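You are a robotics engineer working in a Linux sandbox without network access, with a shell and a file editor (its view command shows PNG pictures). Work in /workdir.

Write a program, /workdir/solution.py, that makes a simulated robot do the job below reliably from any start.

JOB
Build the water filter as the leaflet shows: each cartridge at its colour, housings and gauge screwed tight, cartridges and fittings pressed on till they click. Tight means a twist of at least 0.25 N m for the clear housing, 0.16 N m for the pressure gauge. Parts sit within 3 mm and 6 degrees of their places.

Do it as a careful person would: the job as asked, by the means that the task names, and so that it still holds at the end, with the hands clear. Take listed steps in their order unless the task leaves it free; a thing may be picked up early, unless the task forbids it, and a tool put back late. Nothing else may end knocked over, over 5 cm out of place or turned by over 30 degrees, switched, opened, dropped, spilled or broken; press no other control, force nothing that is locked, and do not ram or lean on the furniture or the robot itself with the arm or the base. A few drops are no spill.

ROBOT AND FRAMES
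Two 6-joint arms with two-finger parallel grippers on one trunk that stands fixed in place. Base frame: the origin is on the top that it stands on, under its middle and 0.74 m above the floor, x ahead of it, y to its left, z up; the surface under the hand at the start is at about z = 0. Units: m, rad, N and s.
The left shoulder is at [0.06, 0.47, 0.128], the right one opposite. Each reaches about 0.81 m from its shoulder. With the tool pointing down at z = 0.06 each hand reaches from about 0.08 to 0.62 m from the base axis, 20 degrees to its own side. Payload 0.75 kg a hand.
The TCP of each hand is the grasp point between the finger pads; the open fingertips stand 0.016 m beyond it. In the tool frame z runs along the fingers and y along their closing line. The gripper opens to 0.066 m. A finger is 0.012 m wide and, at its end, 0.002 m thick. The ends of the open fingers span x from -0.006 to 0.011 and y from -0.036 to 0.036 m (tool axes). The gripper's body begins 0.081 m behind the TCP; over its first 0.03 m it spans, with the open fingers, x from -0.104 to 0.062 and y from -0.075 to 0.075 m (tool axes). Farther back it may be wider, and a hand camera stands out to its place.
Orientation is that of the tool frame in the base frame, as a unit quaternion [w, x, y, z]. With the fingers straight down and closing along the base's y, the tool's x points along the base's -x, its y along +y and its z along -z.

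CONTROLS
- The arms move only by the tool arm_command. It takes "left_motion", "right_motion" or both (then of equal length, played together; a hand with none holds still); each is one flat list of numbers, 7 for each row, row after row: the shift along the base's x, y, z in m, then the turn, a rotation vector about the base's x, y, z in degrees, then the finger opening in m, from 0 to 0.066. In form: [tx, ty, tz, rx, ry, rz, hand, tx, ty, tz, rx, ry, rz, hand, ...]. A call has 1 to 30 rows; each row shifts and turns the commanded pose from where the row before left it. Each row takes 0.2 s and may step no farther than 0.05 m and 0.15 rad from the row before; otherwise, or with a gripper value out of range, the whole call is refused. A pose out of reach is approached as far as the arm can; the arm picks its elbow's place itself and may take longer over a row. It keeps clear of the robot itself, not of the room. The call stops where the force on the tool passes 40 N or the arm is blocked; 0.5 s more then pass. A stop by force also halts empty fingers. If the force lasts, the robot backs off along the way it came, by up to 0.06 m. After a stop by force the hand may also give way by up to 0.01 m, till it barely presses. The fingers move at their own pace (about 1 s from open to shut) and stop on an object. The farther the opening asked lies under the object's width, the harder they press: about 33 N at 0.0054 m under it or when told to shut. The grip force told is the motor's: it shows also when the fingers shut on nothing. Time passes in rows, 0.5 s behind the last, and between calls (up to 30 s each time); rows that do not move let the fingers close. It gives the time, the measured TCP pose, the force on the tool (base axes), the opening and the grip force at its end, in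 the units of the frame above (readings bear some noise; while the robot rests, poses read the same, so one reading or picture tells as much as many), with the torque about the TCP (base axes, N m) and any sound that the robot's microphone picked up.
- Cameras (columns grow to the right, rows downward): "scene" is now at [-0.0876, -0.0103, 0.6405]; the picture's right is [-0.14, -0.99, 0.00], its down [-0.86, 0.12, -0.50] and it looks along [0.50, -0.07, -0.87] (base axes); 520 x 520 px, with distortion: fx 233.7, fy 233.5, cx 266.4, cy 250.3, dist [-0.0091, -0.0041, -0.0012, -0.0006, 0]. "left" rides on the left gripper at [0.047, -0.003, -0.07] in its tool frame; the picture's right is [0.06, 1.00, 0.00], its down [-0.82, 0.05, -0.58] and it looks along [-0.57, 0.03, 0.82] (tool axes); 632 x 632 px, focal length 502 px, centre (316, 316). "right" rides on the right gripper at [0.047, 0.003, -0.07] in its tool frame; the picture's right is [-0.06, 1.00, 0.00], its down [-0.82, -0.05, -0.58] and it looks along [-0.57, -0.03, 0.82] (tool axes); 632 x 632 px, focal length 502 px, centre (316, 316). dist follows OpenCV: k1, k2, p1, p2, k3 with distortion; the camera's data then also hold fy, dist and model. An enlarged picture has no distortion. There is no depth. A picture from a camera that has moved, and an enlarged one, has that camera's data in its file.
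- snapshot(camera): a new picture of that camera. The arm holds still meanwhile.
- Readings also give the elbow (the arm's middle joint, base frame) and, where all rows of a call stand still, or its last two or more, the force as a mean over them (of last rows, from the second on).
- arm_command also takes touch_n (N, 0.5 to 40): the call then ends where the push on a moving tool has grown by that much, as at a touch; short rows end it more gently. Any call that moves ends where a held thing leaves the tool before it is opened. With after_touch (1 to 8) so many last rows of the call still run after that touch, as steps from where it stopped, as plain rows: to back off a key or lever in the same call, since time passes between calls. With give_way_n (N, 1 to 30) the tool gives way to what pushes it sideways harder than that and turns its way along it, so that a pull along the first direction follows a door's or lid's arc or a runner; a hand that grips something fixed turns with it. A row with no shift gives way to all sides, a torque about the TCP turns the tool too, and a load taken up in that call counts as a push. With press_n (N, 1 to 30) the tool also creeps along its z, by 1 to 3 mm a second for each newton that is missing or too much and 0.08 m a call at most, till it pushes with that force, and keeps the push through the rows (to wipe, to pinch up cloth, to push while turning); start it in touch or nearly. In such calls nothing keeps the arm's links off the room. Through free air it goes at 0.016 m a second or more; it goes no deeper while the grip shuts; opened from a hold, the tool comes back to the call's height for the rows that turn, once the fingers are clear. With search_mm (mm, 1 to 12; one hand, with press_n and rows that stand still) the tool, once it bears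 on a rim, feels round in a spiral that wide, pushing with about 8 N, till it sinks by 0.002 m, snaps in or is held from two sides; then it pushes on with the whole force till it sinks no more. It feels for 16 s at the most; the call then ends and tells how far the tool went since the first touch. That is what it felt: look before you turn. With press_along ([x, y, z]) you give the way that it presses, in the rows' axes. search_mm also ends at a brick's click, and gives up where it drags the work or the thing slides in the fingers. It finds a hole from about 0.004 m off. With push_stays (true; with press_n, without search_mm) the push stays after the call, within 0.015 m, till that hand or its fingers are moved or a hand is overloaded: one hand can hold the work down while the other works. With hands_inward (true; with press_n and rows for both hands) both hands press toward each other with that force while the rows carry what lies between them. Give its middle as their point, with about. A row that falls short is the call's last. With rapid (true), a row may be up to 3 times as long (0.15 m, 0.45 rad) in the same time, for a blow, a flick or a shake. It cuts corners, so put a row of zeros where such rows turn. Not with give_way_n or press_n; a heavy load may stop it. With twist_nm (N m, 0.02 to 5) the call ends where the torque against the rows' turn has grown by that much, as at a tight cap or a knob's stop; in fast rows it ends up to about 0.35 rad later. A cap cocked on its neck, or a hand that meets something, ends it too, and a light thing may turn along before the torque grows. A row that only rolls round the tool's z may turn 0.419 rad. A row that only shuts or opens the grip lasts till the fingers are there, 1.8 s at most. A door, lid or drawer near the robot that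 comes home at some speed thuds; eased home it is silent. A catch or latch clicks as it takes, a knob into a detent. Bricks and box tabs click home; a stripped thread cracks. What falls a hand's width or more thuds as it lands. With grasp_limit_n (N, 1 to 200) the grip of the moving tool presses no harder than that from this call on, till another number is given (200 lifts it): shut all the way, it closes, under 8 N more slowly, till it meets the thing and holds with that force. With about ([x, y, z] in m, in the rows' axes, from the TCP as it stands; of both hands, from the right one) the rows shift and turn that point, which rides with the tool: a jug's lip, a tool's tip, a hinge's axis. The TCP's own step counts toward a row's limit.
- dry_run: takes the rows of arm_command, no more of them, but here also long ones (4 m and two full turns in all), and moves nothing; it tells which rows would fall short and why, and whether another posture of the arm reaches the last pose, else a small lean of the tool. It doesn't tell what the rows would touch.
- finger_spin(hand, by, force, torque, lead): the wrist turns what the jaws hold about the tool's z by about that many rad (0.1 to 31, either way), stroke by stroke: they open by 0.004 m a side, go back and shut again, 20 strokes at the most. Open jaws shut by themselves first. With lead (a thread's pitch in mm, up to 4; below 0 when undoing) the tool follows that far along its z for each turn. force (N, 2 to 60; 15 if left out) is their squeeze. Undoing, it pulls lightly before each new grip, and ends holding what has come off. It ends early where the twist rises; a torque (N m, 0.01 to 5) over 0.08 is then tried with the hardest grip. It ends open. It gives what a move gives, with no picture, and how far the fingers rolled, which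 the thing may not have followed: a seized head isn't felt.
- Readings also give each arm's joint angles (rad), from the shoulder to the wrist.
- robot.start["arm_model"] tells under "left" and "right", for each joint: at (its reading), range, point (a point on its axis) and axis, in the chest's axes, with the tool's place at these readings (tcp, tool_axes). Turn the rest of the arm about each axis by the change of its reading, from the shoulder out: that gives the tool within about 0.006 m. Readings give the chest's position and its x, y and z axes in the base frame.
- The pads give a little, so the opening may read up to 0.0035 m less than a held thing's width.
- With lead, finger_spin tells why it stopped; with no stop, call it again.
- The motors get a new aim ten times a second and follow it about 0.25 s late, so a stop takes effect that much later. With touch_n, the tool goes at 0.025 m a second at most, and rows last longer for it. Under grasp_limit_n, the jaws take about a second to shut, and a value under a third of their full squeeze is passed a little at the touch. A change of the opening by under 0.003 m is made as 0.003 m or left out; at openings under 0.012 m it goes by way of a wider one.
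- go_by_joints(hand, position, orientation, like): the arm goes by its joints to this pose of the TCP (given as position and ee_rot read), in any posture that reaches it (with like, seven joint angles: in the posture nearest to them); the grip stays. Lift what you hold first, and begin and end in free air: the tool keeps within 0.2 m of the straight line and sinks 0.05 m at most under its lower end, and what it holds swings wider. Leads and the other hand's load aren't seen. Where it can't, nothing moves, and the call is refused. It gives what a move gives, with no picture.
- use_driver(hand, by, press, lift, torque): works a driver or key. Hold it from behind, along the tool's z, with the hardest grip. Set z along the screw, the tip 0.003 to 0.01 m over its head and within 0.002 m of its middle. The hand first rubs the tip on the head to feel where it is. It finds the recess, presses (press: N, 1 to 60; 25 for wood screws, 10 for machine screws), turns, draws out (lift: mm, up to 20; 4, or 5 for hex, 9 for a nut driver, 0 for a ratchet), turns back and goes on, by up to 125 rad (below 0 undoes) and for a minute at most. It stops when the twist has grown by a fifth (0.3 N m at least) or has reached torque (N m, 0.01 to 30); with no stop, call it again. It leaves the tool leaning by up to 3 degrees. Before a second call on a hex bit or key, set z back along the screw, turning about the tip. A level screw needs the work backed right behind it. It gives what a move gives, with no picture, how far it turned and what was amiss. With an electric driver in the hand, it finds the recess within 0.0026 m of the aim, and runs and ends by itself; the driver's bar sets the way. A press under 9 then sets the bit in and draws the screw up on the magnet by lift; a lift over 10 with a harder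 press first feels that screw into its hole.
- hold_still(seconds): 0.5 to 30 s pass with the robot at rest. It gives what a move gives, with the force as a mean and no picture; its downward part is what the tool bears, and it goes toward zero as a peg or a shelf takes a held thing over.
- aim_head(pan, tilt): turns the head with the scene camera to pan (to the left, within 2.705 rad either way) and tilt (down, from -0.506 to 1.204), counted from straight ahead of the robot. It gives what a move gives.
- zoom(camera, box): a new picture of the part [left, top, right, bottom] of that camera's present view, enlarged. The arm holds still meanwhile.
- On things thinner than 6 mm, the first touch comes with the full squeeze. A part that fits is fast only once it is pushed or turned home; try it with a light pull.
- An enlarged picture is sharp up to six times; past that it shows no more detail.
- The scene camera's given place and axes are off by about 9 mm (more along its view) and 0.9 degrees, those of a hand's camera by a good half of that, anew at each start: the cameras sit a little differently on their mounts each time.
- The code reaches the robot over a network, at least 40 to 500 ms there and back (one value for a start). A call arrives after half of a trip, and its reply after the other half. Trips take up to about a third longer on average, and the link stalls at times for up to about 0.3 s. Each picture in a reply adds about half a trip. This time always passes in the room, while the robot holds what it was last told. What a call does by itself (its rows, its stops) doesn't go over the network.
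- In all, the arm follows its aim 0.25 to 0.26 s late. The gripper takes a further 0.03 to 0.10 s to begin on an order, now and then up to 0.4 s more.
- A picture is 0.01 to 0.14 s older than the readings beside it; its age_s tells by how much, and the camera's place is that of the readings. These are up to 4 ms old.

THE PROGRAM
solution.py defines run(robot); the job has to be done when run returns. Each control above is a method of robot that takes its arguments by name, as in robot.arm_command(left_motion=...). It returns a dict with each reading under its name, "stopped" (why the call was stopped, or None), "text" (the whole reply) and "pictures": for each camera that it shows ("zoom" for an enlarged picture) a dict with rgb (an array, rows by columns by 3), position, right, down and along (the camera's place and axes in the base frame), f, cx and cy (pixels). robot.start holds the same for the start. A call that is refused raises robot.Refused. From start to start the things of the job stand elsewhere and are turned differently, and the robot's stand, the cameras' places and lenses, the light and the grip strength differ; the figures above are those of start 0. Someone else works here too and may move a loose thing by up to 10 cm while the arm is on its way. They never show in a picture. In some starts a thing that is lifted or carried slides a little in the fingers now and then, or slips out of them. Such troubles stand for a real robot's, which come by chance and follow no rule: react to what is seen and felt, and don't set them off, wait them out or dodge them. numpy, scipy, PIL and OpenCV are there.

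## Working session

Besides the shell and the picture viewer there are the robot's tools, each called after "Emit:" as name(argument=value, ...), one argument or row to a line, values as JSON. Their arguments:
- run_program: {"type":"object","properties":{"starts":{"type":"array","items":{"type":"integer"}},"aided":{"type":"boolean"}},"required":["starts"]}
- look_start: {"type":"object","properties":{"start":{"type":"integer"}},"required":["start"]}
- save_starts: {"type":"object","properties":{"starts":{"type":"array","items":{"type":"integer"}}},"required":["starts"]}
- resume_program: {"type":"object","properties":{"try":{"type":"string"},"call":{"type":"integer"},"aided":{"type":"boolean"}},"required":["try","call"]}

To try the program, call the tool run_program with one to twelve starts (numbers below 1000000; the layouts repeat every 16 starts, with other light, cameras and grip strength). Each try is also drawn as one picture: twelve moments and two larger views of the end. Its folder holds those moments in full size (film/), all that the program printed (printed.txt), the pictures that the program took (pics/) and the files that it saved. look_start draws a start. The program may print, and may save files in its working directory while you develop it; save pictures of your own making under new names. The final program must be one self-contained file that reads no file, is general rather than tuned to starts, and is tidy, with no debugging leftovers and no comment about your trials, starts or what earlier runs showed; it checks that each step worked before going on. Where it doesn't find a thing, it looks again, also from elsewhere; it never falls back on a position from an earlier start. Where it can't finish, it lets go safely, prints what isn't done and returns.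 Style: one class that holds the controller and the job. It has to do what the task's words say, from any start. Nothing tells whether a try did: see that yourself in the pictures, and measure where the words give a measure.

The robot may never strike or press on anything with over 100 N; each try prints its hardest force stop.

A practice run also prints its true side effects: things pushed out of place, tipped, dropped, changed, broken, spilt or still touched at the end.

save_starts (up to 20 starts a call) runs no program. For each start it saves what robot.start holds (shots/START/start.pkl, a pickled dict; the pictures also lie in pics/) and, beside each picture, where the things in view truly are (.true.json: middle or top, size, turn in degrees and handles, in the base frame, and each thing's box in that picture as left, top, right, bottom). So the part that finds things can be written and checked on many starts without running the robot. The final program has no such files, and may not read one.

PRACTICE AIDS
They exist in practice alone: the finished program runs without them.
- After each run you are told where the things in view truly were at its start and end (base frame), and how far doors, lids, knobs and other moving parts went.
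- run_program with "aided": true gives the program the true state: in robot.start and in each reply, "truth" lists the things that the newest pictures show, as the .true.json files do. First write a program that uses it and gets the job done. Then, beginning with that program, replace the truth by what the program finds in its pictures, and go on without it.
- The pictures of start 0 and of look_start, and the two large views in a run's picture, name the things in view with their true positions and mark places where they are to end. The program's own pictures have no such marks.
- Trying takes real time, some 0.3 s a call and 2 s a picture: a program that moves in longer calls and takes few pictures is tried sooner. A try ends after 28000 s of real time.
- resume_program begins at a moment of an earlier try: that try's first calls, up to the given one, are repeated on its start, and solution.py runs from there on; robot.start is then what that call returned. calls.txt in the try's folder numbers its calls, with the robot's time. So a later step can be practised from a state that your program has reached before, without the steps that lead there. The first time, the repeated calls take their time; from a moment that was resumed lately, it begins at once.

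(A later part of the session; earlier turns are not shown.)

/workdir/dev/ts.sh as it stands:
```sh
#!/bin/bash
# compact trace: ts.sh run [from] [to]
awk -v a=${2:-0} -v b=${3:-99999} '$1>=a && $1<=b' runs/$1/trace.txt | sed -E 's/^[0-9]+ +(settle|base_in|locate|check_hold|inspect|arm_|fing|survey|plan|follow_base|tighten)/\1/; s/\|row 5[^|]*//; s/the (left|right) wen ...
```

Emit:
run_program(
  starts=[112,113,114,115,116,118,119,120,121,122,125,127],
  aided=true,
)

```text
start 112: the program did not end by itself; ended at 72 s after 32 calls; force stops 0; side effects: none; picture: runs/037_start112/film.png
truly, at the start (base frame, m): red seal ring middle [0.487, 0.001, 0.015], turned -79.0 degrees; red seal ring middle [0.5, -0.07, 0.015], turned -79.0 degrees; red seal ring middle [0.514, -0.141, 0.015], turned -79.0 degrees; white cartridge middle [0.298, 0.215, 0.044], turned 166.0 degrees; clear housing middle [0.238, -0.279, 0.064], turned -127.0 degrees; black cartridge middle [0.246, 0.097, 0.044], turned -93.0 degrees; clear housing middle [0.384, -0.32, 0.064], turned -69.0 degrees; green cartridge middle [0.456, 0.182, 0.044], turned 101.0 degrees; clear housing middle [0.516, -0.246, 0.064], turned 97.0 degrees; inlet elbow middle [0.174, 0.29, 0.018], turned 120.0 degrees; blue knob middle [0.492, -0.336, 0.014], turned -11.0 degrees; swan neck spout middle [0.293, -0.445, 0.07], turned 174.0 degrees; yellow month wheel middle [0.174, 0.22, 0.007], turned -121.0 degrees; pressure gauge middle [0.354, 0.334, 0.017], turned -21.0 degrees; filter base middle [0.365, -0.05, 0.035], turned -90.0 degrees; leaflet middle [0.629, 0.27, 0.133], turned -90.0 degrees
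truly, at the end (base frame, m): red seal ring middle [0.487, 0.001, 0.015], turned -79.0 degrees; red seal ring middle [0.5, -0.07, 0.015], turned -79.0 degrees; red seal ring middle [0.514, -0.141, 0.015], turned -79.0 degrees; white cartridge middle [0.298, 0.215, 0.044], turned 166.0 degrees; clear housing middle [0.238, -0.279, 0.064], turned -127.0 degrees; black cartridge middle [0.246, 0.097, 0.044], turned -93.0 degrees; clear housing middle [0.384, -0.32, 0.064], turned -69.0 degrees; green cartridge middle [0.456, 0.182, 0.044], turned 101.0 degrees; clear housing middle [0.516, -0.246, 0.064], turned 97.0 degrees; inlet elbow middle [0.174, 0.29, 0.018], turned 120.0 degrees; blue knob middle [0.492, -0.336, 0.014], turned -11.0 degrees; swan neck spout middle [0.293, -0.445, 0.07], turned 174.0 degrees; yellow month wheel middle [0.174, 0.22, 0.007], turned -121.0 degrees; pressure gauge middle [0.354, 0.334, 0.017], turned -21.0 degrees; foot gasket middle [0.265, -0.61, 0.014], turned -90.0 degrees; slip ring middle [0.265, -0.68, 0.016], turned -90.0 degrees

start 113: the program ran to its end; ended at 2205 s after 951 calls; force stops 0; side effects: none; picture: runs/037_start113/film.png
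truly, at the start (base frame, m): red seal ring middle [0.475, 0.054, 0.015], turned -75.0 degrees; red seal ring middle [0.494, -0.015, 0.015], turned -75.0 degrees; red seal ring middle [0.513, -0.085, 0.015], turned -75.0 degrees; white cartridge middle [0.212, 0.302, 0.044], turned 68.0 degrees; clear housing middle [0.225, -0.388, 0.064], turned -47.0 degrees; black cartridge middle [0.164, 0.109, 0.044], turned -165.0 degrees; clear housing middle [0.237, -0.268, 0.064], turned -133.0 degrees; green cartridge middle [0.385, 0.249, 0.044], turned 101.0 degrees; clear housing middle [0.454, -0.22, 0.064], turned 11.0 degrees; inlet elbow middle [0.085, 0.193, 0.018], turned 46.0 degrees; blue knob middle [0.126, -0.218, 0.014], turned 171.0 degrees; swan neck spout middle [0.452, -0.369, 0.07], turned 27.0 degrees; yellow month wheel middle [0.325, 0.267, 0.007], turned 88.0 degrees; pressure gauge middle [0.367, 0.37, 0.017], turned 90.0 degrees; filter base middle [0.315, 0.0, 0.035], turned -90.0 degrees; ring rest middle [0.494, -0.015, 0.006], turned -75.0 degrees
truly, at the end (base frame, m): red seal ring middle [0.333, 0.082, 0.036], turned -17.0 degrees; red seal ring middle [0.334, -0.083, 0.036], turned -56.0 degrees; red seal ring middle [0.333, -0.001, 0.036], turned -20.0 degrees; white cartridge middle [0.334, 0.082, 0.098], turned 57.0 degrees; clear housing middle [0.333, 0.0, 0.103], turned 160.0 degrees; black cartridge middle [0.333, 0.0, 0.097], turned -157.0 degrees; clear housing middle [0.334, 0.082, 0.103], turned 66.0 degrees; green cartridge middle [0.333, -0.082, 0.097], turned 45.0 degrees; clear housing middle [0.333, -0.082, 0.103], turned -154.0 degrees; inlet elbow middle [0.349, 0.165, 0.051], turned -91.0 degrees; blue knob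 middle [0.275, -0.152, 0.047], turned 154.0 degrees; swan neck spout middle [0.35, -0.184, 0.104], turned -85.0 degrees; yellow month wheel middle [0.267, 0.0, 0.04], turned 87.0 degrees; pressure gauge middle [0.276, 0.152, 0.05], turned 56.0 degrees; foot gasket middle [0.215, -0.56, 0.014], turned -90.0 degrees; slip ring middle [0.215, -0.63, 0.016], turned -90.0 degrees
not done ['spout']
cpu 314

start 114: the simulator could not run this start; take another

start 115: the program ran to its end; ended at 3315 s after 1490 calls; force stops 1, the hardest at 46 N; side effects: none; picture: runs/037_start115/film.png
truly, at the start (base frame, m): red seal ring middle [0.481, 0.057, 0.015], turned -75.0 degrees; red seal ring middle [0.5, -0.013, 0.015], turned -75.0 degrees; red seal ring middle [0.519, -0.082, 0.015], turned -75.0 degrees; white cartridge middle [0.353, 0.248, 0.044], turned -25.0 degrees; clear housing middle [0.223, -0.364, 0.064], turned 161.0 degrees; black cartridge middle [0.19, 0.16, 0.044], turned -118.0 degrees; clear housing middle [0.256, -0.252, 0.064], turned -148.0 degrees; green cartridge middle [0.435, 0.226, 0.044], turned -99.0 degrees; clear housing middle [0.501, -0.202, 0.064], turned -30.0 degrees; inlet elbow middle [0.247, 0.423, 0.018], turned 104.0 degrees; blue knob middle [0.118, 0.036, 0.014], turned 105.0 degrees; swan neck spout middle [0.112, -0.166, 0.07], turned 138.0 degrees; yellow month wheel middle [0.177, 0.234, 0.007], turned 157.0 degrees; pressure gauge middle [0.283, 0.326, 0.017], turned 55.0 degrees; scrap tray middle [0.405, -0.64, 0.011], turned -90.0 degrees; valve cartridge middle [0.305, -0.67, 0.03], turned -90.0 degrees
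truly, at the end (base frame, m): red seal ring middle [0.325, 0.104, 0.036], turned -19.0 degrees; red seal ring middle [0.329, -0.06, 0.036], turned -51.0 degrees; red seal ring middle [0.327, 0.022, 0.036], turned -92.0 degrees; white cartridge middle [0.325, 0.104, 0.097], turned 10.0 degrees; clear housing middle [0.487, -0.437, 0.028], turned -60.0 degrees; black cartridge middle [0.327, 0.022, 0.1], turned 175.0 degrees; clear housing middle [0.325, 0.104, 0.103], turned 19.0 degrees; green cartridge middle [0.329, -0.06, 0.097], turned -148.0 degrees; clear housing middle [0.327, 0.022, 0.111], turned 107.0 degrees; inlet elbow middle [0.338, 0.188, 0.051], turned -89.0 degrees; blue knob middle [0.273, -0.132, 0.047], turned 115.0 degrees; swan neck spout middle [0.353, -0.161, 0.104], turned -75.0 degrees; yellow month wheel middle [0.261, 0.02, 0.04], turned -167.0 degrees; pressure gauge middle [0.265, 0.172, 0.05], turned 31.0 degrees; foot gasket middle [0.215, -0.56, 0.014], turned -90.0 degrees; foot flange middle [0.305, -0.58, 0.006], turned -90.0 degrees
not done ['housing', 'housing', 'spout']
cpu 408

start 116: the simulator could not run this start; take another

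start 118: the program did not end by itself; ended at 0 s after 0 calls; force stops 0; side effects: none; picture: runs/037_start118/film.png
truly, at the start (base frame, m): red seal ring middle [0.431, 0.017, 0.015], turned -105.0 degrees; red seal ring middle [0.412, -0.053, 0.015], turned -105.0 degrees; red seal ring middle [0.394, -0.123, 0.015], turned -105.0 degrees; white cartridge middle [0.299, 0.266, 0.044], turned -119.0 degrees; clear housing middle [0.039, -0.102, 0.064], turned -45.0 degrees; black cartridge middle [0.089, 0.335, 0.044], turned 94.0 degrees; clear housing middle [0.176, -0.282, 0.064], turned -113.0 degrees; green cartridge middle [0.393, 0.15, 0.044], turned -103.0 degrees; clear housing middle [0.371, -0.254, 0.064], turned 32.0 degrees; inlet elbow middle [0.087, 0.207, 0.018], turned 96.0 degrees; blue knob middle [0.212, -0.464, 0.014], turned -13.0 degrees; swan neck spout middle [0.485, -0.295, 0.07], turned -150.0 degrees; yellow month wheel middle [0.185, 0.424, 0.007], turned -115.0 degrees; pressure gauge middle [0.314, 0.341, 0.017], turned -64.0 degrees; filter base middle [0.265, 0.0, 0.035], turned -90.0 degrees; ring rest middle [0.412, -0.053, 0.006], turned -105.0 degrees
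truly, at the end (base frame, m): red seal ring middle [0.431, 0.017, 0.015], turned -105.0 degrees; red seal ring middle [0.412, -0.053, 0.015], turned -105.0 degrees; red seal ring middle [0.394, -0.123, 0.015], turned -105.0 degrees; white cartridge middle [0.299, 0.266, 0.044], turned -119.0 degrees; clear housing middle [0.039, -0.102, 0.064], turned -45.0 degrees; black cartridge middle [0.089, 0.335, 0.044], turned 94.0 degrees; clear housing middle [0.176, -0.282, 0.064], turned -113.0 degrees; green cartridge middle [0.393, 0.15, 0.044], turned -103.0 degrees; clear housing middle [0.371, -0.254, 0.064], turned 32.0 degrees; inlet elbow middle [0.087, 0.207, 0.018], turned 96.0 degrees; blue knob middle [0.212, -0.464, 0.014], turned -13.0 degrees; swan neck spout middle [0.485, -0.295, 0.07], turned -150.0 degrees; yellow month wheel middle [0.185, 0.424, 0.007], turned -115.0 degrees; pressure gauge middle [0.314, 0.341, 0.017], turned -64.0 degrees; filter base middle [0.265, 0.0, 0.035], turned -90.0 degrees; ring rest middle [0.412, -0.053, 0.006], turned -105.0 degrees

start 119: the program did not end by itself; ended at 474 s after 249 calls; force stops 0; side effects: wf elbow is still touched; picture: runs/037_start119/film.png
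truly, at the start (base frame, m): red seal ring middle [0.482, 0.043, 0.015], turned -90.0 degrees; red seal ring middle [0.482, -0.029, 0.015], turned -90.0 degrees; red seal ring middle [0.482, -0.101, 0.015], turned -90.0 degrees; white cartridge middle [0.386, 0.256, 0.044], turned 96.0 degrees; clear housing middle [0.067, -0.17, 0.064], turned -167.0 degrees; black cartridge middle [0.194, 0.232, 0.044], turned 80.0 degrees; clear housing middle [0.282, -0.254, 0.064], turned -178.0 degrees; green cartridge middle [0.447, 0.228, 0.044], turned -76.0 degrees; clear housing middle [0.571, -0.271, 0.064], turned 163.0 degrees; inlet elbow middle [0.196, -0.065, 0.018], turned -77.0 degrees; blue knob middle [0.276, -0.377, 0.014], turned -57.0 degrees; swan neck spout middle [0.18, -0.258, 0.07], turned 66.0 degrees; yellow month wheel middle [0.31, 0.304, 0.007], turned 106.0 degrees; pressure gauge middle [0.452, 0.368, 0.017], turned -48.0 degrees; filter base middle [0.365, 0.0, 0.035], turned -90.0 degrees; leaflet middle [0.629, 0.32, 0.133], turned -90.0 degrees
truly, at the end (base frame, m): red seal ring middle [0.482, 0.043, 0.015], turned -90.0 degrees; red seal ring middle [0.482, -0.029, 0.015], turned -90.0 degrees; red seal ring middle [0.482, -0.101, 0.015], turned -90.0 degrees; white cartridge middle [0.386, 0.256, 0.044], turned 96.0 degrees; clear housing middle [0.067, -0.17, 0.064], turned -167.0 degrees; black cartridge middle [0.194, 0.232, 0.044], turned 80.0 degrees; clear housing middle [0.282, -0.254, 0.064], turned -178.0 degrees; green cartridge middle [0.447, 0.228, 0.044], turned -76.0 degrees; clear housing middle [0.571, -0.271, 0.064], turned 163.0 degrees; inlet elbow middle [0.399, 0.171, 0.081], turned -91.0 degrees; blue knob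 middle [0.327, -0.152, 0.047], turned -42.0 degrees; swan neck spout middle [0.18, -0.258, 0.07], turned 66.0 degrees; yellow month wheel middle [0.319, 0.0, 0.04], turned 112.0 degrees; pressure gauge middle [0.327, 0.152, 0.05], turned -84.0 degrees; filter base middle [0.365, 0.0, 0.035], turned -90.0 degrees; ring rest middle [0.482, -0.029, 0.006], turned -90.0 degrees

start 120: the program did not end by itself; ended at 67 s after 35 calls; force stops 0; side effects: none; picture: runs/037_start120/film.png
truly, at the start (base frame, m): red seal ring middle [0.489, 0.043, 0.015], turned -89.0 degrees; red seal ring middle [0.491, -0.029, 0.015], turned -89.0 degrees; red seal ring middle [0.493, -0.101, 0.015], turned -89.0 degrees; white cartridge middle [0.295, 0.228, 0.044], turned -104.0 degrees; clear housing middle [0.171, -0.351, 0.064], turned -7.0 degrees; black cartridge middle [0.147, 0.099, 0.044], turned 134.0 degrees; clear housing middle [0.309, -0.286, 0.064], turned -81.0 degrees; green cartridge middle [0.372, 0.279, 0.044], turned -161.0 degrees; clear housing middle [0.396, -0.286, 0.064], turned -94.0 degrees; inlet elbow middle [0.231, 0.198, 0.018], turned 12.0 degrees; blue knob middle [0.252, -0.125, 0.014], turned 103.0 degrees; swan neck spout middle [0.329, -0.421, 0.07], turned -170.0 degrees; yellow month wheel middle [0.48, 0.451, 0.007], turned -94.0 degrees; pressure gauge middle [0.413, 0.352, 0.017], turned 85.0 degrees; filter base middle [0.365, 0.0, 0.035], turned -90.0 degrees; ring rest middle [0.491, -0.029, 0.006], turned -89.0 degrees
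truly, at the end (base frame, m): red seal ring middle [0.489, 0.043, 0.015], turned -89.0 degrees; red seal ring middle [0.491, -0.029, 0.015], turned -89.0 degrees; red seal ring middle [0.493, -0.101, 0.015], turned -89.0 degrees; white cartridge middle [0.295, 0.228, 0.044], turned -104.0 degrees; clear housing middle [0.171, -0.351, 0.064], turned -7.0 degrees; black cartridge middle [0.147, 0.099, 0.044], turned 134.0 degrees; clear housing middle [0.309, -0.286, 0.064], turned -81.0 degrees; green cartridge middle [0.372, 0.279, 0.044], turned -161.0 degrees; clear housing middle [0.396, -0.286, 0.064], turned -94.0 degrees; inlet elbow middle [0.231, 0.198, 0.018], turned 12.0 degrees; blue knob middle [0.252, -0.125, 0.014], turned 103.0 degrees; swan neck spout middle [0.329, -0.421, 0.07], turned -170.0 degrees; yellow month wheel middle [0.48, 0.451, 0.007], turned -94.0 degrees; pressure gauge middle [0.413, 0.352, 0.017], turned 85.0 degrees; filter base middle [0.365, 0.0, 0.035], turned -90.0 degrees; ring rest middle [0.491, -0.029, 0.006], turned -89.0 degrees

start 121: the simulator could not run this start; take another

start 122: the program ran to its end; ended at 2520 s after 1156 calls; force stops 0; side effects: none; picture: runs/037_start122/film.png
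truly, at the start (base frame, m): red seal ring middle [0.449, 0.039, 0.015], turned -91.0 degrees; red seal ring middle [0.448, -0.033, 0.015], turned -91.0 degrees; red seal ring middle [0.447, -0.105, 0.015], turned -91.0 degrees; white cartridge middle [0.214, 0.275, 0.044], turned 139.0 degrees; clear housing middle [0.176, -0.162, 0.064], turned 84.0 degrees; black cartridge middle [0.077, 0.156, 0.044], turned 178.0 degrees; clear housing middle [0.246, -0.26, 0.064], turned -87.0 degrees; green cartridge middle [0.404, 0.271, 0.044], turned -146.0 degrees; clear housing middle [0.535, -0.191, 0.064], turned 59.0 degrees; inlet elbow middle [0.427, 0.19, 0.018], turned -95.0 degrees; blue knob middle [0.366, -0.295, 0.014], turned -75.0 degrees; swan neck spout middle [0.259, -0.398, 0.07], turned 123.0 degrees; yellow month wheel middle [0.142, 0.113, 0.007], turned 175.0 degrees; pressure gauge middle [0.379, 0.474, 0.017], turned 121.0 degrees; leaflet middle [0.579, 0.32, 0.133], turned -90.0 degrees; filter base middle [0.315, 0.0, 0.035], turned -90.0 degrees
truly, at the end (base frame, m): red seal ring middle [0.335, 0.082, 0.036], turned -61.0 degrees; red seal ring middle [0.335, -0.082, 0.036], turned -147.0 degrees; red seal ring middle [0.334, -0.001, 0.036], turned -58.0 degrees; white cartridge middle [0.334, 0.082, 0.097], turned 129.0 degrees; clear housing middle [0.334, 0.082, 0.103], turned -85.0 degrees; black cartridge middle [0.334, 0.0, 0.097], turned -144.0 degrees; clear housing middle [0.335, -0.082, 0.103], turned 95.0 degrees; green cartridge middle [0.335, -0.082, 0.097], turned -176.0 degrees; clear housing middle [0.334, 0.0, 0.103], turned -53.0 degrees; inlet elbow middle [0.349, 0.166, 0.051], turned -90.0 degrees; blue knob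 middle [0.277, -0.152, 0.047], turned -41.0 degrees; swan neck spout middle [0.239, -0.278, 0.011], turned -89.0 degrees; yellow month wheel middle [0.268, 0.0, 0.04], turned 136.0 degrees; pressure gauge middle [0.276, 0.152, 0.05], turned 62.0 degrees; foot gasket middle [0.215, -0.56, 0.014], turned -90.0 degrees; foot flange middle [0.305, -0.58, 0.006], turned -90.0 degrees
not done ['spout']
cpu 398

start 125: the program ran to its end; ended at 3157 s after 1442 calls; force stops 0; side effects: none; picture: runs/037_start125/film.png
truly, at the start (base frame, m): red seal ring middle [0.534, -0.023, 0.015], turned -91.0 degrees; red seal ring middle [0.533, -0.095, 0.015], turned -91.0 degrees; red seal ring middle [0.533, -0.167, 0.015], turned -91.0 degrees; white cartridge middle [0.408, 0.244, 0.044], turned 131.0 degrees; clear housing middle [0.054, -0.312, 0.064], turned 51.0 degrees; black cartridge middle [0.198, 0.177, 0.044], turned -84.0 degrees; clear housing middle [0.313, -0.368, 0.064], turned 96.0 degrees; green cartridge middle [0.481, 0.064, 0.044], turned -64.0 degrees; clear housing middle [0.442, -0.326, 0.064], turned 118.0 degrees; inlet elbow middle [0.157, 0.1, 0.018], turned 145.0 degrees; swan neck spout middle [0.194, -0.317, 0.07], turned -158.0 degrees; yellow month wheel middle [0.21, 0.317, 0.007], turned -14.0 degrees; pressure gauge middle [0.475, 0.343, 0.017], turned -119.0 degrees; filter base middle [0.365, -0.05, 0.035], turned -90.0 degrees; leaflet middle [0.629, 0.27, 0.133], turned -90.0 degrees; ring rest middle [0.533, -0.095, 0.006], turned -91.0 degrees
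truly, at the end (base frame, m): red seal ring middle [0.388, -0.126, 0.036], turned -76.0 degrees; red seal ring middle [0.39, -0.045, 0.036], turned -52.0 degrees; red seal ring middle [0.393, 0.037, 0.036], turned -53.0 degrees; white cartridge middle [0.393, 0.038, 0.097], turned 104.0 degrees; clear housing middle [0.393, 0.038, 0.103], turned -134.0 degrees; black cartridge middle [0.39, -0.044, 0.099], turned 75.0 degrees; clear housing middle [0.279, 0.05, 0.05], turned -62.0 degrees; green cartridge middle [0.388, -0.126, 0.097], turned -149.0 degrees; clear housing middle [0.39, -0.044, 0.103], turned -42.0 degrees; inlet elbow middle [0.411, 0.121, 0.051], turned -92.0 degrees; blue knob middle [0.327, -0.194, 0.047], turned 79.0 degrees; swan neck spout middle [0.301, -0.223, 0.031], turned 122.0 degrees; yellow month wheel middle [0.324, -0.042, 0.04], turned -18.0 degrees; pressure gauge middle [0.337, 0.11, 0.05], turned -166.0 degrees; foot gasket middle [0.265, -0.61, 0.014], turned -90.0 degrees; slip ring middle [0.265, -0.68, 0.016], turned -90.0 degrees
not done ['housing', 'spout']
cpu 447

start 127: the program did not end by itself; ended at 0 s after 0 calls; force stops 0; side effects: none; picture: runs/037_start127/film.png
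truly, at the start (base frame, m): red seal ring middle [0.482, 0.093, 0.015], turned -91.0 degrees; red seal ring middle [0.481, 0.021, 0.015], turned -91.0 degrees; red seal ring middle [0.479, -0.051, 0.015], turned -91.0 degrees; white cartridge middle [0.408, 0.28, 0.044], turned 84.0 degrees; clear housing middle [0.25, -0.254, 0.064], turned 26.0 degrees; black cartridge middle [0.244, 0.232, 0.044], turned 153.0 degrees; clear housing middle [0.413, -0.287, 0.064], turned 34.0 degrees; green cartridge middle [0.476, 0.229, 0.044], turned 59.0 degrees; clear housing middle [0.55, -0.2, 0.064], turned -35.0 degrees; inlet elbow middle [0.138, 0.329, 0.018], turned 121.0 degrees; blue knob middle [0.057, -0.213, 0.014], turned -71.0 degrees; swan neck spout middle [0.39, -0.44, 0.07], turned 120.0 degrees; yellow month wheel middle [0.13, 0.048, 0.007], turned -39.0 degrees; pressure gauge middle [0.343, 0.418, 0.017], turned 158.0 degrees; valve cartridge middle [0.355, -0.67, 0.03], turned -90.0 degrees; foot flange middle [0.355, -0.58, 0.006], turned -90.0 degrees
truly, at the end (base frame, m): red seal ring middle [0.482, 0.093, 0.015], turned -91.0 degrees; red seal ring middle [0.481, 0.021, 0.015], turned -91.0 degrees; red seal ring middle [0.479, -0.051, 0.015], turned -91.0 degrees; white cartridge middle [0.408, 0.28, 0.044], turned 84.0 degrees; clear housing middle [0.25, -0.254, 0.064], turned 26.0 degrees; black cartridge middle [0.244, 0.232, 0.044], turned 153.0 degrees; clear housing middle [0.413, -0.287, 0.064], turned 34.0 degrees; green cartridge middle [0.476, 0.229, 0.044], turned 59.0 degrees; clear housing middle [0.55, -0.2, 0.064], turned -35.0 degrees; inlet elbow middle [0.138, 0.329, 0.018], turned 121.0 degrees; blue knob middle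 [0.057, -0.213, 0.014], turned -71.0 degrees; swan neck spout middle [0.39, -0.44, 0.07], turned 120.0 degrees; yellow month wheel middle [0.13, 0.048, 0.007], turned -39.0 degrees; pressure gauge middle [0.343, 0.418, 0.017], turned 158.0 degrees; valve cartridge middle [0.355, -0.67, 0.03], turned -90.0 degrees; foot flange middle [0.355, -0.58, 0.006], turned -90.0 degrees
```

```bash
cd /workdir; free -m; cat /sys/fs/cgroup/memory.max /sys/fs/cgroup/memory.peak /sys/fs/cgroup/memory.events 2>/dev/null; df -h /workdir | tail -1; du -sh runs; for r in 112 114 116 118 119 120 127; do echo "-- $r"; ls runs/037_start$r 2>/dev/null | tr '\n' ' '; tail -c 400 runs/037_start$r/printed.txt 2>/dev/null; tail -n 2 runs/037_start$r/calls.txt 2>/dev/null | cut -c1-200; done
```

```text
               total        used        free      shared  buff/cache   available
Mem:            3984         341        3171          13         707        3643
Swap:              0           0           0
/dev/vda        252G  6.3G   75G   8% /
4.8G	runs
-- 112
calls.txt film film.png pics printed.txt solution.py trace.txt 31 71.0 s arm_command
32 71.5 s snapshot
-- 114
pics printed.txt solution.py trace.txt -- 116
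pics printed.txt solution.py trace.txt -- 118
film film.png pics printed.txt solution.py -- 119
calls.txt film film.png pics printed.txt solution.py trace.txt 248 473.3 s arm_command
249 473.4 s snapshot
-- 120
calls.txt film film.png pics printed.txt solution.py trace.txt 34 66.6 s arm_command
35 66.8 s snapshot
-- 127
film film.png pics printed.txt solution.py 
```

```bash
cd /workdir; dev/ts.sh 037_start113; dev/ts.sh 037_start119 | tail -3
```

```text
6 find_base q0.67 47 calibrate left [-0.1 0.1 0.1 1.3 -0.2 1.2] [-1.4 1.7 1.8] [10.3 -2.0 0.1] q0.77 87 calibrate right [ 0.4 0.1 0. -4.2 -1.4 -1.6] [5.0 2.1 4.5] [9.4 -0.4 0.8] q0.82 
98 == gauge t282 F[0.0 -0.0 0.0] q0.75 plan left gauge at [0.38 0.37] tilt0 c0.0 loc [1.2 -0.1 0.6] L0/0 q0.54 s[0.3 0.5 0.0] hold [-0.2 -0.8 0.4] L1/0 w0.0384 q0.81 B[-0.1 -0.0 0.4] q0.77 s[0.6 -0.4 0.6] hold [0.1 -0.6 -0.2] L1/0 w0.0384 q0.82 B[0.0 0.0 0.2] q0.75 inspect rel[0.1 -0.4 4.0] [0.1 -0.4 -1.0] L0/0 q0.81 
124 == gauge t320 F[0.1 -0.0 0.0] q0.76 loc [0.5 -0.5 -0.5] L0/0 q0.80 s[-0.3 -0.3 0.1] the torque grew by the amount asked tighten False 0.29 the torque grew by the amount asked tighten True 0.48 B[-0.7 -0.1 0.2] q0.77 inspect rel[0.1 -0.1 -0.2] [1.2 -0.1 -0.2] L0/0 q0.80 
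178 == knob t446 F[-0.6 0.2 0.0] q0.80 plan right knob at [ 0.138 -0.221] tilt0 c0.0 loc [0.7 0.4 0.1] L0/0 q0.72 s[-1.0 0.5 -0.6] hold [2.3 0.5 -3.0] L1/1 w0.0324 q0.53 B[-0.4 0.1 0.7] q0.73 s[-0.1 0.8 -0.6] hold [1.8 1.1 -2.6] L1/1 w0.0324 q0.80 snap B[-0.3 0.1 0.6] q0.78 inspect rel[0.7 0.3 -0.3] [0.5 0.4 -0.8] L0/0 q0.81 
209 == wheel t498 F[-0.6 0.2 0.0] q0.80 plan left wheel at [0.335 0.265] tilt8 c0.3 loc [-0.0 -0.2 1.2] L0/0 q0.83 s[-0.9 -0.3 -0.3] hold [-0.3 -0.2 0.2] L0/0 w0.0290 q0.85 B[-0.7 -0.2 0.0] q0.72 s[0.3 0.1 -0.5] hold [-0.8 0.1 0.2] L5/6 w0.0290 q0.60 went[-0.0014, 0.0021, -0.0068]|snap|it sank and bears again, or is held from two sides B[-0.9 0.2 0.1] q0.73 inspect rel[-0.4 0.1 0.8] [0.1 0.2 0.3] L0/0 q0.88 
238 == elbow t558 F[-0.5 0.2 0.0] q0.82 plan left elbow at [0.101 0.195] tilt0 c0.7 loc [-0.2 0.5 0.5] L0/0 dyaw0.7 q0.76 s[-0.1 1.4 -0.1] hold [-1.0 -0.9 0.7] L1/1 dyaw0.6 w0.0238 q0.50 B[-0.5 0.2 0.0] s[-0.4 0.2 1.1] hold [-0.4 -0.5 1.2] L1/1 dyaw-0.1 w0.0238 q0.55 went[-0.0004, -0.0002, -0.011]|it sank and bears again, or is held from two sides hold [-0.8 -0.4 1.1] L1/1 dyaw0.3 w0.0238 q0.56 snap B[-1.1 -0.6 0.8] q0.69 inspect rel[0.0 0.1 0.5] [-0.2 -0.2 0.4] L0/0 dyaw-0.1 yaw-0.3 q0.55 
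273 == ring t634 F[-0.5 0.2 0.0] q0.80 plan left ring at [0.49 0.053] tilt0 c3.3 loc [0.3 -0.6 1.1] L0/0 q0.83 s[-0.5 0.5 0.7] hold [-0.9 -0.3 1.1] L1/0 w0.0060 q0.93 B[-1.0 -0.1 0.2] q0.64 s[0.4 0.0 -0.3] s[0.8 -1.0 1.6] B[-0.7 -0.4 0.1] q0.81 inspect rel[0.0 0.4 12.4] [-0.3 -0.1 0.6] L14/14 q0.81 
301 == ring t682 F[-0.5 0.2 0.0] q0.80 s[0.0 -0.6 -0.7] s[0.6 0.5 -0.9] B[-1.4 0.2 0.4] q0.78 inspect rel[-0.3 0.5 -0.1] [0.0 -0.3 0.2] L0/0 q0.78 
314 == ring t708 F[-0.5 0.3 0.0] q0.81 plan right ring at [ 0.53 -0.085] tilt8 c3.4 loc [-0.1 0.1 1.2] L0/0 q0.86 s[0.8 0.5 -1.0] hold [0.0 -1.4 1.0] L1/1 w0.0055 q0.93 B[-0.6 0.2 -0.4] q0.71 s[-0.3 0.1 0.6] s[0.6 0.9 2.0] B[-0.7 -0.1 0.2] q0.80 inspect rel[0.0 -0.3 13.5] [0.2 -0.4 1.6] L16/17 q0.80 
344 == ring t764 F[-0.5 0.3 0.0] q0.80 s[-1.5 0.2 1.1] s[-0.5 -0.7 -0.8] B[-1.6 0.3 0.9] q0.84 inspect rel[0.2 -0.7 -0.3] [0.6 -0.4 -0.0] L0/0 q0.84 
357 == ring t791 F[-0.6 0.2 0.0] q0.82 plan right ring at [ 0.51 -0.017] tilt16 c4.2 loc [0.2 -0.2 1.4] L0/0 q0.85 s[0.4 -0.4 -0.4] hold [-0.2 -0.9 0.5] L1/1 w0.0055 q0.82 B[-0.3 0.3 -0.5] q0.78 s[-0.3 0.4 -0.0] s[-0.2 4.5 4.0] B[-0.5 0.2 -0.5] q0.81 inspect rel[0.5 2.5 14.5] [-0.4 0.3 0.4] L29/30 q0.81 
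388 == ring t844 F[-0.6 0.2 0.0] q0.82 s[-1.0 -0.4 -0.9] s[-0.0 -1.5 1.4] B[-0.9 -0.3 0.4] q0.86 inspect rel[0.6 -0.1 0.1] [0.3 0.2 0.4] L0/0 q0.86 
401 == white cartridge t871 F[-0.5 0.2 0.0] q0.83 plan left white cartridge at [0.22 0.297] tilt0 c0.0 loc [0.2 -0.2 1.7] L0/0 q0.60 s[-0.8 0.1 -0.8] hold [-0.7 -0.9 0.2] L1/1 w0.0346 q0.22 B[-0.7 -0.1 0.3] q0.93 s[-0.4 0.5 -1.0] hold [-3.1 3.1 2.7] L5/1 w0.0346 q0.33 went[-0.0003, -0.0007, -0.0059] hold [-3.5 3.1 3.3] L5/2 w0.0346 q0.33 snap B[-0.8 0.0 0.6] q0.76 inspect rel[-1.0 -0.9 1.3] [0.2 -0.7 0.3] L0/2 q0.28 
433 == black cartridge t944 F[-0.5 0.1 0.0] q0.82 plan left black cartridge at [0.174 0.105] tilt8 c0.3 loc [-0.2 0.2 -0.0] L0/0 q0.84 s[0.4 0.4 -1.0] hold [-0.3 -1.0 0.1] L0/0 w0.0346 q0.75 B[-1.2 -0.5 0.4] q0.91 s[-0.1 -0.4 -0.5] hold [0.2 -0.8 0.3] L0/0 w0.0346 q0.76 B[-1.4 -0.6 0.0] q0.71 inspect rel[0.1 0.3 5.1] [0.5 -0.5 0.1] L0/0 q0.79 
464 == black cartridge t1000 F[-0.5 0.1 0.0] q0.83 s[-0.3 0.2 -0.7] snap B[-0.4 0.5 0.2] q0.79 inspect rel[-0.0 -0.5 0.1] [0.4 -0.4 0.1] L0/0 q0.73 
479 == green cartridge t1032 F[-0.6 0.0 0.0] q0.84 plan left green cartridge at [0.395 0.247] tilt0 c3.0 relay loc [0.2 -1.0 0.1] L0/0 q0.74 s[-0.3 -0.7 -0.3] hold [-0.4 -0.4 -0.8] L0/0 w0.0346 q0.83 s[-0.2 -0.5 1.7] 
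503 == green cartridge t1088 F[-0.6 0.0 0.0] q0.84 plan right green cartridge at [ 0.18 -0.001] tilt0 c0.0 loc [-0.1 -0.7 -0.1] L0/0 q0.76 s[0.3 -0.3 0.0] hold [-0.3 -0.6 0.1] L0/0 w0.0346 q0.78 B[-0.6 0.1 0.3] q0.86 s[-0.0 0.1 1.2] hold [0.2 -0.2 -0.0] L0/0 w0.0346 q0.79 snap B[-0.6 0.3 0.6] q0.81 inspect rel[0.4 0.5 0.8] [0.2 -0.3 0.8] L0/1 q0.77 
533 == housing t1140 F[-0.5 0.1 0.0] q0.85 plan right housing at [ 0.238 -0.392] tilt16 c1.0 loc [-0.4 -0.9 1.1] L0/0 q0.54 s[-0.1 0.4 0.0] hold [-0.3 0.2 -0.3] L1/1 w0.0538 q0.31 B[-0.8 1.3 -0.1] q0.79 s[-0.9 -1.0 2.1] s[-0.7 -0.4 1.6] s[0.2 -0.2 -0.4] hold [0.5 0.2 1.6] L1/0 w0.0538 q0.32 B[-0.8 0.7 0.3] q0.70 inspect rel[0.5 0.3 7.8] [0.8 0.1 -0.2] L0/0 q0.46 
573 == housing t1212 F[-0.4 0.0 0.0] q0.85 loc [0.1 0.1 0.1] L0/0 q0.48 s[0.6 0.7 -0.6] the torque grew by the amount asked tighten True 0.63 B[-0.8 0.5 0.6] q0.69 inspect rel[-0.0 0.0 0.1] [0.5 0.1 0.1] L0/0 q0.62 
608 == housing t1312 F[-0.5 0.1 0.0] q0.83 plan right housing at [ 0.25 -0.272] tilt0 c3.0 relay loc [-0.2 -0.5 1.2] L0/0 q0.70 s[-0.6 -0.6 -0.7] hold [0.2 -0.0 1.1] L1/2 w0.0538 q0.63 s[1.2 2.6 -1.6] 
632 == housing t1364 F[-0.5 0.1 0.0] q0.83 plan left housing at [0.181 0.003] tilt0 c0.0 loc [-0.1 0.4 0.9] L0/0 q0.64 s[0.1 -0.1 -1.0] hold [-1.0 -0.4 1.5] L1/1 w0.0538 q0.63 B[-0.8 -0.1 0.8] q0.84 s[0.1 0.5 -0.7] s[-0.3 -0.6 1.0] s[0.2 0.4 1.1] hold [-0.3 -0.8 0.8] L0/0 w0.0538 q0.63 B[-0.9 -0.4 0.2] q0.68 inspect rel[-0.1 0.2 8.9] [0.0 -0.6 0.9] L0/0 q0.59 
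666 == housing t1426 F[-0.5 0.3 0.0] q0.84 loc [0.2 -1.0 0.9] L0/0 q0.55 s[1.1 0.2 1.0] the torque grew by the amount asked tighten True 0.54 B[-0.9 -0.5 -0.1] q0.71 inspect rel[-0.4 0.6 1.2] [-0.2 -0.0 1.2] L0/0 q0.68 
701 == housing t1549 F[-0.7 0.5 0.0] q0.82 plan right housing at [ 0.468 -0.223] tilt0 c0.0 loc [0.7 -0.3 0.9] L0/0 q0.51 s[-0.4 -0.7 1.0] hold [0.3 -0.2 1.5] L0/0 w0.0535 q0.59 B[-0.7 1.0 1.0] q0.85 s[-0.1 0.1 -1.0] s[-0.5 -0.5 2.8] s[-0.3 -0.9 0.2] hold [0.5 -0.5 -8.1] L0/0 w0.0535 q0.36 B[-1.7 0.2 0.7] q0.69 inspect rel[-0.4 -0.5 7.8] [1.2 0.1 -0.2] L0/0 q0.63 
738 == housing t1617 F[-1.3 -0.3 0.0] q0.81 loc [0.3 -0.4 0.3] L0/0 q0.59 s[-0.4 -0.4 0.5] the torque grew by the amount asked tighten True 0.60 B[-1.8 -0.1 0.6] q0.74 inspect rel[-0.4 -0.5 -0.1] [0.2 -0.8 -0.1] L0/0 q0.65 
773 == spout t1717 F[-1.7 -0.7 0.0] q0.80 plan right spout at [ 0.443 -0.384] tilt0 c1.4 loc [1.5 -2.5 0.7] L0/0 dyaw-3.6 q0.46 s[0.7 0.1 -0.2] hold [-2.8 -0.1 -0.8] L0/0 dyaw-4.4 w0.0079 q0.15 B[-2.6 -1.0 0.2] q0.79 s[0.1 -0.3 -0.1] hold [5.9 1.2 0.6] L1/0 dyaw16.2 w0.0079 q0.20 snap B[-1.5 -0.8 0.3] q0.69 inspect rel[-0.8 -0.1 3.5] [-0.4 0.5 2.6] L0/0 dyaw-0.4 yaw4.8 q0.19 
802 == spout t1788 F[-1.6 -0.7 0.0] q0.80 808 SETBACK the spout is not where it was 
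808 == spout t1806 F[-1.6 -0.7 0.0] q0.79 plan right spout at [ 0.334 -0.56 ] tilt0 c0.9 875 SETBACK the spout is not where it was 
875 == spout t1994 F[-1.6 -0.7 0.0] q0.79 survey missing ['spout'] q-0.22 951 SETBACK no loose spout is in sight 
168 == knob t352 F[-0.3 0.1 0.0] q0.83 plan right knob at [ 0.275 -0.352] tilt0 c0.0 loc [-0.1 1.2 -0.5] L0/0 q0.86 s[0.1 -0.8 0.1] hold [0.2 0.5 0.5] L1/1 w0.0322 q0.79 B[-0.7 -0.1 0.6] q0.84 s[-0.1 -0.6 0.2] hold [-0.1 0.5 0.0] L0/1 w0.0322 q0.82 snap B[-0.2 0.5 0.0] q0.82 inspect rel[-0.4 0.1 1.5] [-0.4 0.2 1.0] L0/0 q0.85 
198 == wheel t395 F[-0.3 0.1 0.0] q0.83 plan left wheel at [0.303 0.327] tilt0 c0.0 loc [-1.3 0.0 0.9] L0/0 q0.87 s[0.4 0.3 -0.8] hold [-0.3 -0.6 -0.2] L0/0 w0.0288 q0.88 B[-1.0 0.1 0.4] q0.88 s[0.1 0.7 -0.4] hold [-0.6 0.2 0.8] L1/1 w0.0288 q0.90 snap B[-0.8 0.6 0.0] q0.83 inspect rel[-0.2 -0.1 1.2] [-0.5 -0.1 0.7] L0/0 q0.91 
229 == elbow t441 F[-0.3 0.1 0.0] q0.85 plan left elbow at [ 0.196 -0.051] tilt0 c0.5 loc [0.5 -0.1 0.9] L0/0 dyaw0.4 q0.59 s[-0.5 -0.7 0.8] 
```

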